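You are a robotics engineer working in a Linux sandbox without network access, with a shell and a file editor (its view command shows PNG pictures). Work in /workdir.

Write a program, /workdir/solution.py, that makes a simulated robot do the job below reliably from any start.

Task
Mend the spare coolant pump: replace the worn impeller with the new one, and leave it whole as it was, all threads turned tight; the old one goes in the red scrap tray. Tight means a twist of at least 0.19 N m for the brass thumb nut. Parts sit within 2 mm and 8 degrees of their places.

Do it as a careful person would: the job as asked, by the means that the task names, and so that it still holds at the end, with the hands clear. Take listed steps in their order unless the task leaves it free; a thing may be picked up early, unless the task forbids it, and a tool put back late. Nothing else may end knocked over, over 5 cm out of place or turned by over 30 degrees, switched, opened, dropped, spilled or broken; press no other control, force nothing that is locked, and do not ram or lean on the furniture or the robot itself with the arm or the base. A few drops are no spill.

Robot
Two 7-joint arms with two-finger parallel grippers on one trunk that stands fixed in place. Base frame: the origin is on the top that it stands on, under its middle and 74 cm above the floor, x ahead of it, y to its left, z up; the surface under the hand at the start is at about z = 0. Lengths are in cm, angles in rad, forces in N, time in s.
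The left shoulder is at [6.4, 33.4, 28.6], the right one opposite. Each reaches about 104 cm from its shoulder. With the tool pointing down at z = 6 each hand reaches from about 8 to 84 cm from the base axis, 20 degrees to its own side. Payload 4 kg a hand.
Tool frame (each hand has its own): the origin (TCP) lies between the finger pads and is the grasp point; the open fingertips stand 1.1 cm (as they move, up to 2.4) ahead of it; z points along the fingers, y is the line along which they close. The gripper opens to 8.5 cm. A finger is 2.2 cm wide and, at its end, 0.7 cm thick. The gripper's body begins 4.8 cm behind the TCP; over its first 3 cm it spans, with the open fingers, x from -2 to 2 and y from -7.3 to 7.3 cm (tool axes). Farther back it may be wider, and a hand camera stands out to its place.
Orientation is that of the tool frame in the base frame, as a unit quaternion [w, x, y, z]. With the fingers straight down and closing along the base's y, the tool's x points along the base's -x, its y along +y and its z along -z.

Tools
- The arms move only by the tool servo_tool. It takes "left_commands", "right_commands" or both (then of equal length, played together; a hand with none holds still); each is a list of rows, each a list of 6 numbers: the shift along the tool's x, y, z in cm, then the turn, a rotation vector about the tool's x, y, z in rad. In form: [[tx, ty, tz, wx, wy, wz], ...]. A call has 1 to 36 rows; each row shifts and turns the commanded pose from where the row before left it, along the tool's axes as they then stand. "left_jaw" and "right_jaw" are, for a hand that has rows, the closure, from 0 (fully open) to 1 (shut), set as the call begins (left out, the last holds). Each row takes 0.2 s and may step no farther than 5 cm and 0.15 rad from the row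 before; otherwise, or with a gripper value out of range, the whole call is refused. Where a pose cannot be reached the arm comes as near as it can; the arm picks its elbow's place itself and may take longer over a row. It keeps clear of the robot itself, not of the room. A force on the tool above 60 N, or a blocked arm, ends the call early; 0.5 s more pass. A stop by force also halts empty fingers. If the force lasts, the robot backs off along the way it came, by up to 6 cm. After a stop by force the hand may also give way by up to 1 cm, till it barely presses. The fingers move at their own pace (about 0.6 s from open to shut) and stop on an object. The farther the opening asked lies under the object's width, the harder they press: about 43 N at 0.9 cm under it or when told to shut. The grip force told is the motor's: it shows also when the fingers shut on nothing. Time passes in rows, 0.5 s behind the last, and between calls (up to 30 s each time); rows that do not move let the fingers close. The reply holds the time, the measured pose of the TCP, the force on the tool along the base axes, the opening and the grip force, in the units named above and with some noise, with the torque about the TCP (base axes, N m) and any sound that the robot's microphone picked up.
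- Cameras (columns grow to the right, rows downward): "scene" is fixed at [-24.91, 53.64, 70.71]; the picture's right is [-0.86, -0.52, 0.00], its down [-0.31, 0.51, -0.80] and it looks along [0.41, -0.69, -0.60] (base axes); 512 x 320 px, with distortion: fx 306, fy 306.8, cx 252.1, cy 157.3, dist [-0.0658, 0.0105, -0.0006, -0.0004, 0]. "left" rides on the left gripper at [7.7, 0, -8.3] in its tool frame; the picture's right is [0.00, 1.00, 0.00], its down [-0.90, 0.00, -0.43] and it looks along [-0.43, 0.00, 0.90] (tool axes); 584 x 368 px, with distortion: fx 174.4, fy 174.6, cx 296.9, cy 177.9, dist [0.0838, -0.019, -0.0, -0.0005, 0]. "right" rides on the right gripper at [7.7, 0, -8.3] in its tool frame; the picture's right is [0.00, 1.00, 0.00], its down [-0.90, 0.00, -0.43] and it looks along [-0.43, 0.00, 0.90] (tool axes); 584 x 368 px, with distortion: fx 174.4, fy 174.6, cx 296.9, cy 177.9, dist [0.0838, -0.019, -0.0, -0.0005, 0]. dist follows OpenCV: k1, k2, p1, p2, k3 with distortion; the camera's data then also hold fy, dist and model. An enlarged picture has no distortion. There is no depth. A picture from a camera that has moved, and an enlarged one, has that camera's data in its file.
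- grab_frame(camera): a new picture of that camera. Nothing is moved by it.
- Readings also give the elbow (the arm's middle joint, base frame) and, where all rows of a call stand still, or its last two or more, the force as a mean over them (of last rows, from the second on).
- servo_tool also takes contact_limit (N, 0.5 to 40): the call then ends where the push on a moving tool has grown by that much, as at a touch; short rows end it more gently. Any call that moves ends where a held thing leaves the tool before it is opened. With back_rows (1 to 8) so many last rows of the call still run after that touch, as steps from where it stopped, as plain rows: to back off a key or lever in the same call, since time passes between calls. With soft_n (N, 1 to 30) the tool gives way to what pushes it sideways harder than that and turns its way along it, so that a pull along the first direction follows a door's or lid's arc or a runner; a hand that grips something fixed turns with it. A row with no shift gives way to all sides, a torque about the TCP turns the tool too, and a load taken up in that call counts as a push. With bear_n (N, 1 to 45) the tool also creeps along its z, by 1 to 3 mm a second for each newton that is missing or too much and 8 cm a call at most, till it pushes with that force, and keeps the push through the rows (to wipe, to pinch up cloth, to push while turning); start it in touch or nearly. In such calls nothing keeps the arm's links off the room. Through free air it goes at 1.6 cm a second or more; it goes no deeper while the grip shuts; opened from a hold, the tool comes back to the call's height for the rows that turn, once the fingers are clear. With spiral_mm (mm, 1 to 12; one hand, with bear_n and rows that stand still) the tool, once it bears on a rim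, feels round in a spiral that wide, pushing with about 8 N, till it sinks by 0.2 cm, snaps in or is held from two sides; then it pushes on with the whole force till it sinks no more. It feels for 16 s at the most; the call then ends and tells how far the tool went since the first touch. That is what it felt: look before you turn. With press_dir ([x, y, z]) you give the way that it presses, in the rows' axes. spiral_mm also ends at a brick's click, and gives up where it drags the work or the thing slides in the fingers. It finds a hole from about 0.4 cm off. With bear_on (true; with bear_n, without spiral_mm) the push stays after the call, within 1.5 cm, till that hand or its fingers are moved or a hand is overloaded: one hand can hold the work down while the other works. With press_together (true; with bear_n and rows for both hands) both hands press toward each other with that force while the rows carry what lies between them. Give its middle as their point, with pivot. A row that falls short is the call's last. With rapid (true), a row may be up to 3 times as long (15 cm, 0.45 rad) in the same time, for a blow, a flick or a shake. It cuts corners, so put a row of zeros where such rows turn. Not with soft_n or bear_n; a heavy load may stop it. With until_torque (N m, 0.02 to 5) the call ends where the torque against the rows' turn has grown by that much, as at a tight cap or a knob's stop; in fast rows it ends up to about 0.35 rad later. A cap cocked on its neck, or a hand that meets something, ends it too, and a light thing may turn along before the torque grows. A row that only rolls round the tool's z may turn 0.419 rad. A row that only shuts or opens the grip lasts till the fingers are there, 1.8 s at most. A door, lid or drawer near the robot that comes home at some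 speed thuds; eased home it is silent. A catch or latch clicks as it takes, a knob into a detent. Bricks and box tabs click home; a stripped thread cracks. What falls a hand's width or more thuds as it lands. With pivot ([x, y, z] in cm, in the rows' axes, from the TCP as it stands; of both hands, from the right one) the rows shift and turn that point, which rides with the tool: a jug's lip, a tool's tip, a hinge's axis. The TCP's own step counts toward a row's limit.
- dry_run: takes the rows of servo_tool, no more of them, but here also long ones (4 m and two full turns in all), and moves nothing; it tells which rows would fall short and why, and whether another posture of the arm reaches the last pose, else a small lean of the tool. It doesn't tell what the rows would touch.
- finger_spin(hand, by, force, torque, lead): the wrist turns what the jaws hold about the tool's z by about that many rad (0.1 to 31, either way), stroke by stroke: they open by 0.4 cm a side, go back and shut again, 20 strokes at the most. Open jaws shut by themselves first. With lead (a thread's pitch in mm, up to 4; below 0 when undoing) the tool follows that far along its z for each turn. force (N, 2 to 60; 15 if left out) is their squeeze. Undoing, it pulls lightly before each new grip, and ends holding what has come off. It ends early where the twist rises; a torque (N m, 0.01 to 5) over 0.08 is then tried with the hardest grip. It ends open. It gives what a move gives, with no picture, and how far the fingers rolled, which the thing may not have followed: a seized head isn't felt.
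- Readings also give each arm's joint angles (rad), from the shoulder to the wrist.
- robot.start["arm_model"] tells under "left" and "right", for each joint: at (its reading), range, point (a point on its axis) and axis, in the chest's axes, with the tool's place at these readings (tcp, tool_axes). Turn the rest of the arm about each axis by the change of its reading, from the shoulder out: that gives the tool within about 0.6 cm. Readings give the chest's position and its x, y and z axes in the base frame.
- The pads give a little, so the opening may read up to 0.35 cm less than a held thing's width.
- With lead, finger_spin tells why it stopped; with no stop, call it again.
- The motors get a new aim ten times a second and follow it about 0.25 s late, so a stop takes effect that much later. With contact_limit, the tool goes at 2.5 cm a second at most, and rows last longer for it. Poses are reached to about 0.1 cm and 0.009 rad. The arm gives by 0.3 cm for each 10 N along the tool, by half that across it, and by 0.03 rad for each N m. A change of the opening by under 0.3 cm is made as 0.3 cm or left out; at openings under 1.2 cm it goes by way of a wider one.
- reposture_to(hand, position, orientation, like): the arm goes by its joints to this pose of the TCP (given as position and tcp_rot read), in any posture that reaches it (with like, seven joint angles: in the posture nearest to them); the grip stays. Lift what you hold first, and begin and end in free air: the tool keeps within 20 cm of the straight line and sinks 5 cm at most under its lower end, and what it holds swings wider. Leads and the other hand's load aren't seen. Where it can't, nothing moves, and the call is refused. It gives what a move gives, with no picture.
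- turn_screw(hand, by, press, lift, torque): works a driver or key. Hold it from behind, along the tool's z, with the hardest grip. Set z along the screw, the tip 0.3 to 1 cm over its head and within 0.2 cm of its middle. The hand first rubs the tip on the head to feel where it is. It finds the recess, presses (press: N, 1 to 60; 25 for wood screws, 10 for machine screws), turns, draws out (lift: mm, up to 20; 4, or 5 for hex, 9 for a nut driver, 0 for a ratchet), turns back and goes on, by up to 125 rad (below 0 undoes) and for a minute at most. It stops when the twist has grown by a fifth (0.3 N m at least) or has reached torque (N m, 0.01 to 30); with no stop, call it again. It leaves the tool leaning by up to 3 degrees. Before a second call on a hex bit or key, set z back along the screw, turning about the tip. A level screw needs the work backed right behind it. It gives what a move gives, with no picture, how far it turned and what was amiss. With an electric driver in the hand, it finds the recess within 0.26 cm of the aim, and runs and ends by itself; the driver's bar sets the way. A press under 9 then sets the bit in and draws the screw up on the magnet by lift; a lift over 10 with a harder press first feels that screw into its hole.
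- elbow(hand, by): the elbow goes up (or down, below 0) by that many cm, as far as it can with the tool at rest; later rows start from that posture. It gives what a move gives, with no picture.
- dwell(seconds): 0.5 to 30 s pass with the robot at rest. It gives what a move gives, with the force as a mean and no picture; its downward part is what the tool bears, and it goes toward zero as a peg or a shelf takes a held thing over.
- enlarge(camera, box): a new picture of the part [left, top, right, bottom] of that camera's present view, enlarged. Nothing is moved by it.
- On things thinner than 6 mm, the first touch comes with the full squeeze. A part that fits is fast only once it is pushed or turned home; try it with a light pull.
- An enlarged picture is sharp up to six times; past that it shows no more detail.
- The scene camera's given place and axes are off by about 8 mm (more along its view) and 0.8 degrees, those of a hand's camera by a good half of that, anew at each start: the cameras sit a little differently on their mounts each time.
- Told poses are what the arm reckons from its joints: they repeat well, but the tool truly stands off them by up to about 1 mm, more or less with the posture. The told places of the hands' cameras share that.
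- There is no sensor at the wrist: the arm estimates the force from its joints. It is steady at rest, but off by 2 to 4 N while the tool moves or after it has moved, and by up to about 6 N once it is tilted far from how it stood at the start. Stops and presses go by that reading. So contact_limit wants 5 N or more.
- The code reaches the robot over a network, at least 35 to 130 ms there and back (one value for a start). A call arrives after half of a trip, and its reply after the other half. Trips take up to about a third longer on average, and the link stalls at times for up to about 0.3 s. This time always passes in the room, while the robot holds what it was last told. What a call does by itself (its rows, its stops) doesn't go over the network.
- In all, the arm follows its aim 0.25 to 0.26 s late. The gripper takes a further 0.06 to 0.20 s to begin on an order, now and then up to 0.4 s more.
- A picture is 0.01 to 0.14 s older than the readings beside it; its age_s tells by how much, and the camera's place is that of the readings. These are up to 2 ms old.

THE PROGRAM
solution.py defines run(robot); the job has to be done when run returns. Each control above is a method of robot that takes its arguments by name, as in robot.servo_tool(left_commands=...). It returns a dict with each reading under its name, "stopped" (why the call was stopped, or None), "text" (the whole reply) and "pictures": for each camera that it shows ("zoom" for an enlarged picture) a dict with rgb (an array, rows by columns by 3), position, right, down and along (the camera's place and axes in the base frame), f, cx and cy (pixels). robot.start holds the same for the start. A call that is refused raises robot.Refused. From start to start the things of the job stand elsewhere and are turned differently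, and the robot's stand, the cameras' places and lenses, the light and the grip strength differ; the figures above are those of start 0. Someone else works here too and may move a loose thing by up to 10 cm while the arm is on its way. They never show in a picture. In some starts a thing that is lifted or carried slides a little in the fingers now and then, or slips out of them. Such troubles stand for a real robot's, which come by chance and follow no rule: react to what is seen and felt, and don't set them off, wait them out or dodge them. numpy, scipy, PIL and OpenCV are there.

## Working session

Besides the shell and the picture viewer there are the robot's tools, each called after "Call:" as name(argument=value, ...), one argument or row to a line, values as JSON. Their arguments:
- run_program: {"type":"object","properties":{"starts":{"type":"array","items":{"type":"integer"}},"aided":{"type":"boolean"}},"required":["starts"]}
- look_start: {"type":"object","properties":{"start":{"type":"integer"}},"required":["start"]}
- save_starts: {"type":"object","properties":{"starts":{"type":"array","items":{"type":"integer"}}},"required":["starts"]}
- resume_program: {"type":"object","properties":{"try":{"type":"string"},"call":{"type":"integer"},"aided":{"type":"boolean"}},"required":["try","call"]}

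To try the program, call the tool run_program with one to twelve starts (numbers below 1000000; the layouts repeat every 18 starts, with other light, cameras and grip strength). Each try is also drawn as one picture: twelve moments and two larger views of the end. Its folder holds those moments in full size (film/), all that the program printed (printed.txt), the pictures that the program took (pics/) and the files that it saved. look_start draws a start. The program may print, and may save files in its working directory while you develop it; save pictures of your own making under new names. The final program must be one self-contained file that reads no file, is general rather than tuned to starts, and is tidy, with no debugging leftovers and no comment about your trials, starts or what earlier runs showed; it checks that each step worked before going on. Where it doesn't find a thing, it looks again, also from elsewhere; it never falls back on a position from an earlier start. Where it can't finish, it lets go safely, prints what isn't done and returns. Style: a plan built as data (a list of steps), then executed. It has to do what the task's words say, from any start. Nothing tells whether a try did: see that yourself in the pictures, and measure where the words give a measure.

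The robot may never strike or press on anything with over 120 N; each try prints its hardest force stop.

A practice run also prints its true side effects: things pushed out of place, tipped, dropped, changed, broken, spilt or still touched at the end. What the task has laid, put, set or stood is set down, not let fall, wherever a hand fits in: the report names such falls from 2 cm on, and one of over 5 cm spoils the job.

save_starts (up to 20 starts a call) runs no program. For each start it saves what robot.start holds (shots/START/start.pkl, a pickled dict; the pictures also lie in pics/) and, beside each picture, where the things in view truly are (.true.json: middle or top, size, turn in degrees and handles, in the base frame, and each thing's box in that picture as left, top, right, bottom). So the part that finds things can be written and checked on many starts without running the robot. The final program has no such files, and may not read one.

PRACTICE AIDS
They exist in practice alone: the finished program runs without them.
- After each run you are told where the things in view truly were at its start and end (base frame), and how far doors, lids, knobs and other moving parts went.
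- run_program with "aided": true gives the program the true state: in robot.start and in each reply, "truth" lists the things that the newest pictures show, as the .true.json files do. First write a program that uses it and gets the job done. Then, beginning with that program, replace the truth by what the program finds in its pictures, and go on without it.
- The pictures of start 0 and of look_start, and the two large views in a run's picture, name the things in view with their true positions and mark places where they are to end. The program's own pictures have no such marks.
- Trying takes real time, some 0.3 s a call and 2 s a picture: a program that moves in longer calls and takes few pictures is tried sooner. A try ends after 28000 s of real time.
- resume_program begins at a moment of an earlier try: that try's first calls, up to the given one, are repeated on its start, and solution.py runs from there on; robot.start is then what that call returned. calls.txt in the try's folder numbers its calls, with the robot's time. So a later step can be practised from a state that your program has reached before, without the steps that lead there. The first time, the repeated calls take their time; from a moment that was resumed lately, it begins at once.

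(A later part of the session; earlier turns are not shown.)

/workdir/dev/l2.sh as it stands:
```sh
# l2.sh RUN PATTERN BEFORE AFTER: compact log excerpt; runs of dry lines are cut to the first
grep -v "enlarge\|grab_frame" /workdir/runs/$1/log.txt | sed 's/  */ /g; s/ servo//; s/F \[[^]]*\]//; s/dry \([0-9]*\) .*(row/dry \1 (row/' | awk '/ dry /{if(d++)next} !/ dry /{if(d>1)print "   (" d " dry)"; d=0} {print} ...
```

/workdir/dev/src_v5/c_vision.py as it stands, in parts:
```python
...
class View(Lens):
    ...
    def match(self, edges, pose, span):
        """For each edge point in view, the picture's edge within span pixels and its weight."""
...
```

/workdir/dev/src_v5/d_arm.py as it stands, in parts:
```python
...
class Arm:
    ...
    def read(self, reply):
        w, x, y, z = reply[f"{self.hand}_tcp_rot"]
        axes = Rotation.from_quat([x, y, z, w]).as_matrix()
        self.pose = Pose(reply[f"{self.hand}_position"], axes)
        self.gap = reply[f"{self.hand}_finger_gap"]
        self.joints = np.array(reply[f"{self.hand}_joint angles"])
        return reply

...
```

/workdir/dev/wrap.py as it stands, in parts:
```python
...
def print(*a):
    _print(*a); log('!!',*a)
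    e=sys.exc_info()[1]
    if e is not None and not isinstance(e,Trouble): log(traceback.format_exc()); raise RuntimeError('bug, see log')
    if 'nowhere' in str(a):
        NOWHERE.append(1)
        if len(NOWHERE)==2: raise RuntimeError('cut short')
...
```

```bash
cd /workdir; cat > dev/elb.py <<'E'
"""elbow deficit (model's highest elbow - real) at upright tool poses, per run"""
import glob,re,sys,numpy as np
for f in sorted(glob.glob(f'/workdir/runs/{sys.argv[1]}/log.txt')):
    D=[];dry=0
    for l in open(f):
        dry+=' dry ' in l
        m=re.match(r'\s*#(\d+) t\S+ servo (.) \d+ \[([^\]]*)\] y\S+ t(\S+) .* e(\d+) ',l)
        if m and float(m.group(4))<3:
            w=np.array(m.group(3).split(),float)+[0,0,31]-[6.4,33.4*(1 if m.group(2)=='l' else -1),28.6]; s=np.linalg.norm(w)
            D.append((int(m.group(1)),28.6+42.1*np.sin(np.arcsin(w[2]/s)+np.arccos(min(1,(42.1**2+s*s-31.4**2)/(2*42.1*s))))-float(m.group(5))))
    D=np.array(D); b=D[D[:,1]>8]
    print(f.split('/')[-2][4:],'dry',dry,'max %.0f'%D[:,1].max(),'last %.0f'%D[-1,1],'n>8:',len(b),int(b[0,0]) if len(b) else '',end=' | ')
print()
E
for r in 039 045 048; do python3 dev/elb.py "$r*"; done; python3 - <<'E'
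import pickle,zlib
S=pickle.loads(zlib.decompress(open('/workdir/runs/048_start16/state4.bin','rb').read())); print(S['start']['arm_model']['right']['range'])
for run,h in (('048_start16',1),('048_start5',0),('039_start136',1)):
  for k in (4,7,8,9,12,13):
    S=pickle.loads(zlib.decompress(open(f'/workdir/runs/{run}/state{k}.bin','rb').read())); print(run,k,S['arms'][h]['joints'].round(1))
E
```

```text
start115 dry 0 max 4 last 0 n>8: 0  | start116 dry 0 max 6 last 0 n>8: 0  | start122 dry 0 max 5 last 0 n>8: 0  | start130 dry 0 max 4 last 0 n>8: 0  | start131 dry 1 max 10 last 3 n>8: 11 316 | start132 dry 15 max 10 last 0 n>8: 1 289 | start133 dry 0 max 5 last 0 n>8: 0  | start134 dry 0 max 4 last 0 n>8: 0  | start135 dry 0 max 6 last 0 n>8: 0  | start136 dry 42 max 3 last 0 n>8: 0  | start137 dry 0 max 6 last 0 n>8: 0  | start138 dry 0 max 4 last 0 n>8: 0  | 
start0 dry 1 max 5 last 1 n>8: 0  | start1 dry 1 max 3 last 1 n>8: 0  | start10 dry 1 max 3 last -1 n>8: 0  | start11 dry 0 max 12 last 4 n>8: 11 460 | start14 dry 0 max 5 last 0 n>8: 0  | start17 dry 0 max 8 last 2 n>8: 0  | start2 dry 0 max 12 last -0 n>8: 3 92 | start3 dry 0 max 4 last -0 n>8: 0  | start4 dry 2 max 5 last -0 n>8: 0  | start6 dry 44 max 10 last 1 n>8: 1 481 | start7 dry 0 max 6 last -0 n>8: 0  | start9 dry 0 max 19 last -0 n>8: 7 133 | 
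start12 dry 2 max 2 last 0 n>8: 0  | start13 dry 37 max 3 last 0 n>8: 0  | start15 dry 0 max 2 last 0 n>8: 0  | start16 dry 1444 max 14 last 4 n>8: 35 396 | start21 dry 0 max 5 last -0 n>8: 0  | start24 dry 212 max 8 last 0 n>8: 0  | start25 dry 0 max 10 last -0 n>8: 1 430 | start27 dry 0 max 4 last 1 n>8: 0  | start28 dry 51 max 3 last 0 n>8: 0  | start44 dry 0 max 5 last -0 n>8: 0  | start5 dry 904 max 11 last -0 n>8: 6 214 | start8 dry 1 max 6 last 1 n>8: 0  | 
[[-3.05433, 3.05433], [-2.19911, 2.19911], [-3.05433, 3.05433], [0.03491, 2.53073], [-3.05433, 3.05433], [-2.04204, 2.04204], [-3.05433, 3.05433]]
048_start16 4 [ 1.3  0.2  0.2  1.3 -0.   1.7 -1.1]
048_start16 7 [ 1.8  0.7  0.1  1.6 -0.1  0.8 -1.7]
048_start16 8 [ 0.7  0.8 -0.7  1.7  0.6  0.9  0.1]
048_start16 9 [-1.5 -0.5 -2.1  2.3  2.5 -0.7 -1. ]
048_start16 12 [-1.2 -0.7 -2.1  1.5  2.5 -1.3 -2.9]
048_start16 13 [-1.3 -0.6 -2.4  1.5  2.7 -1.2  0.1]
048_start5 4 [ 1.4  0.2  0.3  1.3 -0.1  1.7 -1.1]
048_start5 7 [ 1.2  0.6  0.3  1.9 -0.2  0.7 -0.8]
048_start5 8 [ 0.9  0.4  0.1  2.2 -0.1  0.5  0.5]
048_start5 9 [ 1.1 -0.3 -0.2  2.2 -0.1  1.2 -1.3]
048_start5 12 [ 1.4  0.4 -0.1  1.7  0.   1.  -1.5]
048_start5 13 [ 1.4  0.4 -0.1  1.7  0.   1.  -1.5]
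039_start136 4 [ 1.4  0.2  0.3  1.3 -0.1  1.7 -1.1]
039_start136 7 [ 1.2  0.5  0.2  2.2 -0.2  0.5 -1.5]
039_start136 8 [ 1.2  0.7  0.   1.7 -0.   0.7 -1.1]
039_start136 9 [ 1.  -0.3 -0.4  2.2 -0.1  1.2 -1.3]
039_start136 12 [ 1.2  0.5 -0.2  1.5  0.1  1.1 -1.5]
039_start136 13 [ 1.2  0.6 -0.3  1.5  0.2  1.1 -1.5]
```

```bash
cd /workdir; W=135 dev/l2.sh 048_start5 'INJECT far' 0 22; echo ....; W=135 dev/l2.sh 048_start21 'cap: the arm finds no way' 9 2; echo ....; W=135 dev/l2.sh 048_start12 'INJECT worn' 0 16
```

```text
!! INJECT far nut [ 9.5 3.2 12. ]
 #407 t849.2 l 2 [ 13.63 -19.31 15.64] y-25.7 t0.4  g 3.43 0 e62 ['heard: thud']
!! screw the far nut tight: the far nut slipped out of the fingers
 #408 t850.4 l 1 [ 13.66 -19.36 15.6 ] y-25.5 t0.3  g 4.72 0 e62 
 #409 t852.9 l 10 [ 13.68 -19.35 20.64] y-25.7 t0.5  g 4.72 0 e63 
 #411 t855.2 l 6 [ 13.63 -19.31 27.01] y-0.2 t0.3  g 4.72 0 e64 
 any 1 far nut [ 14.75 -17.08 1.36] t39 sup 0.72
 #416 t860.7 l 7 [17.34 -8.58 15.25] y0.2 t0.3  g 4.72 0 e66 
 #420 t866.6 l 19 [17.36 -8.53 15.17] y-105.0 t0.1  g 4.72 0 e66 
 any 2 far nut [ 14.71 -17.27 1.26] t153 sup 0.67
 examine far nut [ 14.57 -17.13 0.5 ] -> [ 14.71 -17.27 1.26] t153 b89 true [([13.3, 0.6, 0.8], 39.0, 0), ([14.7, -17.3, 1.2], 12.0, 15
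 #424 t888.6 l 15 [ 14.97 -18.23 6.95] y-76.6 t15.1  g 3.71 0 e54 
 #425 t891.0 l 9 [ 14.95 -18.24 3.11] y-76.7 t14.9  g 3.71 0 e52 
 #426 t892.1 l 1 [ 14.97 -18.26 3.09] y-76.7 t14.9  g 2.45 46 e52 
 #427 t893.3 l 3 [ 14.9 -18.32 4.18] y-76.7 t14.9  g 2.45 46 e52 
 carry far nut 11 (8,3,3) (8,3,7) (14,7,6) (14,7,6) rows 10
 #429 t900.2 l 19 [ 18.16 -24.04 7.71] y-17.0 t11.6  g 2.45 46 e57 
 #431 t905.9 l 26 [ 18.24 -24.05 3.01] y-17.0 t11.6  g 2.45 45 e55 ['stopped in row 25 (left hand): the force on the tool changed by as
 #432 t906.9 l 1 [ 18.24 -24.05 3.01] y-17.0 t11.6  g 3.71 0 e55 
 #433 t908.0 l 3 [ 18.22 -24.02 7.04] y-17.0 t11.6  g 3.71 0 e57 
 #435 t911.0 l 9 [ 18.12 -24.14 27.05] y-0.3 t0.4  g 3.71 0 e61 
 any 1 far nut [ 18.23 -24.03 0.74] t2 sup 0.85
 #439 dry 20 (row 18: the arm would meet the other arm; short by 0.4 cm and 0.14 rad; another posture of the arm reaches the last pose)
....
 any 1 cap [ 10.74 -10.43 10.97] t146 sup 0.67
 examine cap [11.19 -9.99 12.8 ] -> None true []
 any 1 cap [ 15.21 -15.91 0.19] t104 sup 0.64
 examine cap [ 14.54 -16.48 0.47] -> None true []
 any 1 cap [-2.14 5.04 0.27] t94 sup 0.70
 #549 t1086.9 l 11 [ 9.58 2.6 15.21] y-0.2 t0.2  g 3.88 0 e70 
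 #553 t1092.4 l 17 [ 9.48 2.56 15.26] y-89.8 t0.0  g 3.88 0 e70 
 any 2 cap [-0.03 4.39 2.28] t89 sup 0.61
 examine cap [-0.97 5.14 0.47] -> [-0.03 4.39 2.28] t89 b86 true []
!! put on the shaft cap: the arm finds no way there
 #556 t1106.2 l 1 [ 9.48 2.55 15.24] y-89.7 t0.1  g 5.15 0 e70 
 #557 t1108.7 l 10 [ 9.48 2.57 20.27] y-89.7 t0.2  g 5.15 0 e70 
....
!! INJECT worn impeller [-7.9 -1.6 14.4]
 #228 t519.7 r 2 [16.02 9.45 18.51] y-0.1 t0.1  g 3.2 0 e67 ['heard: thud']
!! put the worn impeller in the scrap tray: the worn impeller slipped out of the fingers
 #229 t520.6 r 1 [16.01 9.44 18.47] y-0.1 t0.2  g 4.47 0 e67 
 #230 t523.2 r 10 [16. 9.45 23.5 ] y0.0 t0.1  g 4.47 0 e68 
 #232 t524.6 r 2 [15.96 9.43 27.06] y-0.1 t0.1  g 4.47 0 e68 
 any 1 worn impeller [19.4 0.36 2.05] t75 sup 0.51
 examine worn impeller [18.74 -1. 0.87] -> None true [([17.7, 6.5, 2.6], 54.0, 33)]
 #237 t535.5 r 27 [15.99 9.45 27.05] y-179.8 t0.2  g 4.47 0 e67 
 any 1 worn impeller [19.33 0.58 2.4 ] t89 sup 0.42
 examine worn impeller [18.12 -1.54 0.87] -> None true [([17.7, 6.5, 2.6], 54.0, 33)]
 #242 t544.1 r 15 [16.03 -8.63 27.03] y90.0 t0.1  g 4.47 0 e71 
 any 1 worn impeller [16.95 3.47 5.52] t90 sup 0.44
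 examine worn impeller [18.17 2.37 0.87] -> None true [([17.7, 6.5, 2.6], 54.0, 33)]
 #247 t551.6 r 9 [15.95 14.4 26.91] y74.9 t0.4  g 4.47 0 e65 
 locate impeller_edges [17.56 5.61 1.41] y47.9 t34.5 sup 0.54 d [0.11 0.23 0.45]
 any 1 worn impeller [17.51 4.93 2.58] t35 sup 0.52
```

```bash
cd /workdir; ls; ls dev; wc -l src/*.py solution.py
```

```text
dev
pics
runs
shots
solution.py
src
start0
build.py
cam.py
contacts.py
e1.py
e2.py
e3.py
e4.py
e5.py
e6.py
e7.py
e8.py
ed.py
elb.py
final_v4.py
inject.py
inject2.py
inject3.py
inside.py
l2.sh
lg.sh
lib0.py
lint.py
margins.py
mont.py
ov.py
p1.py
p2.py
p3.py
p4.py
p5.py
p6.py
shape.py
src_v1
src_v2
src_v3
src_v4
src_v5
start0.py
t_any.py
t_cal.py
t_cal2.py
t_col.py
t_cover.py
t_far.py
t_spots.py
wrap.py
x0.py
x1.py
    99 src/a_head.py
   197 src/b_parts.py
   222 src/c_vision.py
   181 src/d_arm.py
   105 src/e_bench.py
   366 src/f_place.py
   438 src/g_job.py
    47 src/h_plan.py
  1642 solution.py
  3297 total
```

```bash
cd /workdir; cat src/d_arm.py
```

```text
# -------------------------------------------------------------------------------------- arms

UPPER_ARM, FOREARM, WRIST_TO_TCP = 42.1, 31.4, 31.0
FULL_GAP, PAD = 8.5, 1.1
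MOST_ROWS = 36


def box(xs, ys, zs):
    return np.array([[x, y, z] for x in xs for y in ys for z in zs], float)


def fingertip(gap):
    """How far the fingertips stand ahead of the TCP."""
    return 2.38 - 1.2 * (abs(gap) / FULL_GAP) ** 2.5


def finger_boxes(gap):
    """Corners, in the tool's frame, of boxes round what the camera sees of the gripper."""
    tip, half = fingertip(gap), gap / 2
    boxes = [box((-2, 2.2), (-4.5, 4.5), (-6, -4.5))]
    for side in ([1, 1, 1], [1, -1, 1]):
        boxes += [box((-1.15, 1.15), (half - 0.03, half + 1.3), (tip - 3.9, tip)) * side,
                  box((-2, 2), (half - 0.3, half + 3.4), (tip - 5.5, tip - 3.5)) * side,
                  box((-2, 2), (half / 2 - 0.5, 7.4), (-6, tip - 5)) * side]
    return boxes


def hand_spheres(gap):
    """Middles and radii, in the tool's frame, of spheres that fill the hand and its camera."""
    tip, half = fingertip(gap), gap / 2
    paired = [(x, half + 0.35, tip - h, 0.4) for x in (-0.75, 0, 0.75) for h in (0.4, 1.1)]
    paired += [(0, half + 0.4, 0.1, 1.1), (0, half + 1.5, -2.4, 1.7), (0, 5, -7, 1.6),
               (0, half / 2 + 3.2, -4.6, 1.6), (0, 2, -7.5, 2.5), (5.5, 2.5, -15, 2.2)]
    single = [(-3.8, 0, -9.3, 2.0), (-3.8, 0, -11.2, 2.0), (8, 0, -9.8, 2.0), (5.5, 0, -15, 2.2),
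              (0, 0, -WRIST_TO_TCP, 5.2)] + [(0, 0, -h, 3.9) for h in (12, 16, 20, 24, 28)]
    return np.vstack([paired, np.multiply(paired, [1, -1, 1, 1]), single])


def row_between(start, end):
    step = start.inverse() * end
    return [float(v) for v in np.r_[step.p, turn_vector(step.R)]]


def between(start, end, share):
    return Pose(start.p + share * (end.p - start.p),
                start.R @ turn(share * turn_vector(start.R.T @ end.R)))


class Arm:
    def __init__(self, robot, hand):
        self.robot, self.hand = robot, hand
        self.model = robot.start["arm_model"][hand]
        self.chest = Pose(robot.start["chest position"], np.transpose(robot.start["chest axes"]))
        self.shoulder = self.chest(self.model["point"][0][:2] + self.model["point"][1][2:])
        self.read(robot.start)
        self.aim, self.facing = self.pose, np.inf
        self.picture = robot.start["pictures"][hand]
        axes = np.column_stack([self.picture[k] for k in ("right", "down", "along")])
        self.mount = self.pose.inverse() * Pose(self.picture["position"], axes)

    def read(self, reply):
        w, x, y, z = reply[f"{self.hand}_tcp_rot"]
        axes = Rotation.from_quat([x, y, z, w]).as_matrix()
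        self.pose = Pose(reply[f"{self.hand}_position"], axes)
        self.gap = reply[f"{self.hand}_finger_gap"]
        self.joints = np.array(reply[f"{self.hand}_joint angles"])
        return reply

    def rest(self):
        self.read(self.robot.dwell(seconds=0.5))

    def move(self, *poses, step=3.5, twist=0.14, gap=None, wait=0, **options):
        """Go through poses, after wait rows at rest; returns why it was stopped, or None."""
        scatter = length(self.aim.p - self.pose.p) < 0.35
        path = [between(self.pose, self.aim, 0.5 * scatter)] * (wait + 1)
        for end in poses:
            start = path[-1]
            whole = row_between(start, end)
            count = int(max(length(whole[:3]) / step, length(whole[3:]) / twist)) + 1
            path += [between(start, end, (k + 1) / count) for k in range(count)]
        rows = [row_between(a, b) for a, b in zip(path, path[1:])]
        if gap is not None:
            options[f"{self.hand}_jaw"] = float(np.clip(1 - gap / FULL_GAP, 0, 1))
        for first in range(0, len(rows), MOST_ROWS):
            options[f"{self.hand}_commands"] = rows[first:first + MOST_ROWS]
            stopped = self.read(self.robot.servo_tool(**options))["stopped"]
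            if stopped:
                self.aim = self.pose
                return stopped
        self.aim = path[-1]
        return None

    def set_gap(self, gap):
        self.move(gap=gap, wait=1)

    def can_follow(self, poses):
        """How many of these poses the arm gets to before it would fall short."""
        rows = [row_between(a, b) for a, b in zip([self.pose, *poses], poses)]
        text = self.robot.dry_run(**{f"{self.hand}_commands": rows})["text"]
        short = re.search(r"fall short: rows? (\d+)", text)
        return int(short.group(1)) - 1 if short else len(poses)

    def outward(self, pose):
        return bearing(pose([0, 0, -WRIST_TO_TCP]) - self.shoulder)

    def roll(self, pose):
        """How far the last joint is from the middle of its range."""
        return wrap(pose.yaw - self.outward(pose))

    def sweep(self, corners, step):
        """Poses along a way, turning so that the last joint never has to pass its stop."""
        way = corners[:1]
        for start, end in zip(corners, corners[1:]):
            swing = (self.roll(end) - self.roll(start)
                     + wrap(self.outward(end) - self.outward(start)))
            count = int(max(length(end.p - start.p) / step, abs(swing) / 0.13)) + 1
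            way += [between(start, end.swung(-swing), share).swung(share * swing)
                    for share in np.arange(1, count + 1) / count]
        return way

    def spheres(self, pose, gap):
        """Spheres that fill hand and forearm at a pose, or None if it is out of reach."""
        wrist = pose([0, 0, -WRIST_TO_TCP])
        span = length(wrist - self.shoulder)
        off_the_walls = -22 < wrist[0] < 50 and abs(wrist[1]) < 52
        if not (25.5 < span < 71.5 and off_the_walls and abs(self.roll(pose)) < 2.8):
            return None
        rise = (np.arcsin((wrist[2] - self.shoulder[2]) / span)
                + np.arccos((UPPER_ARM ** 2 + span ** 2 - FOREARM ** 2) / (2 * UPPER_ARM * span)))
        upper_arm = np.cos(rise) * heading(self.outward(pose)) + np.sin(rise) * UP
        elbow = self.shoulder + UPPER_ARM * upper_arm
        if (wrist - elbow) @ pose.R[:, 2] < FOREARM * np.cos(1.95):
            return None
        hand = hand_spheres(gap)
        forearm = [np.r_[wrist + share * (elbow - wrist), 4.6] for share in (0.2, 0.4, 0.6, 0.8)]
        return np.vstack([np.column_stack([pose(hand[:, :3]), hand[:, 3]]), forearm])

    def pose_at(self, joints):
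        pose = self.chest
        for axis, point, change in zip(self.model["axis"], self.model["point"],
                                       joints - np.array(self.model["at"])):
            spin = turn(np.array(axis) * change)
            pose = pose * Pose(point - spin @ point, spin)
        return pose * Pose(self.model["tcp"], np.transpose(self.model["tool_axes"]))

    def facing_for(self, point):
        side = np.sign(self.shoulder[1])
        return side * np.clip(side * bearing(point - self.shoulder), -1.9, 1.0)

    def stand_clear(self, point):
        """Raise the hand, turn the shoulder's narrow side to a point and lean away from it."""
        sign, side = self.model["axis"][0][2], np.sign(self.shoulder[1])
        facing = self.facing = self.facing_for(point)
        goal = np.array([sign * facing, -0.25, sign * (facing - 0.2 * side), 0.65, 0, 1.9,
                         self.joints[6]])
        for share in (1.0, 0.5, 1.0, 0.3, 0.5, 1.0):
            if np.abs(goal - self.joints).max() < 0.25:
                break
            joints = self.joints + share * (goal - self.joints)
            pose = self.pose_at(joints)
            x, y, z, w = Rotation.from_matrix(pose.R).as_quat().tolist()
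            with suppress(self.robot.Refused):
                self.read(self.robot.reposture_to(hand=self.hand, position=pose.p.tolist(),
                                                  orientation=[w, x, y, z], like=joints.tolist()))

    def look_wide(self):
        picture = self.robot.grab_frame(camera=self.hand)["pictures"][self.hand]
        return View(picture, self.pose, self.mount, self.gap)

    def look_at(self, points):
        """An enlarged picture, taken at rest, that holds these points."""
        self.rest()
        lens = Lens(self.picture, self.pose * self.mount)
        pixels = lens.project(points)
        half = lens.size / 2 * np.clip((np.ptp(pixels, axis=0) / lens.size).max(), 1 / 6, 0.9)
        middle = np.clip((pixels.min(0) + pixels.max(0)) / 2, half, lens.size - half)
        frame = [int(round(v)) for v in np.r_[middle - half, middle + half]]
        picture = self.robot.enlarge(camera=self.hand, box=frame)["pictures"]["zoom"]
        return View(picture, self.pose, self.mount, self.gap)
```

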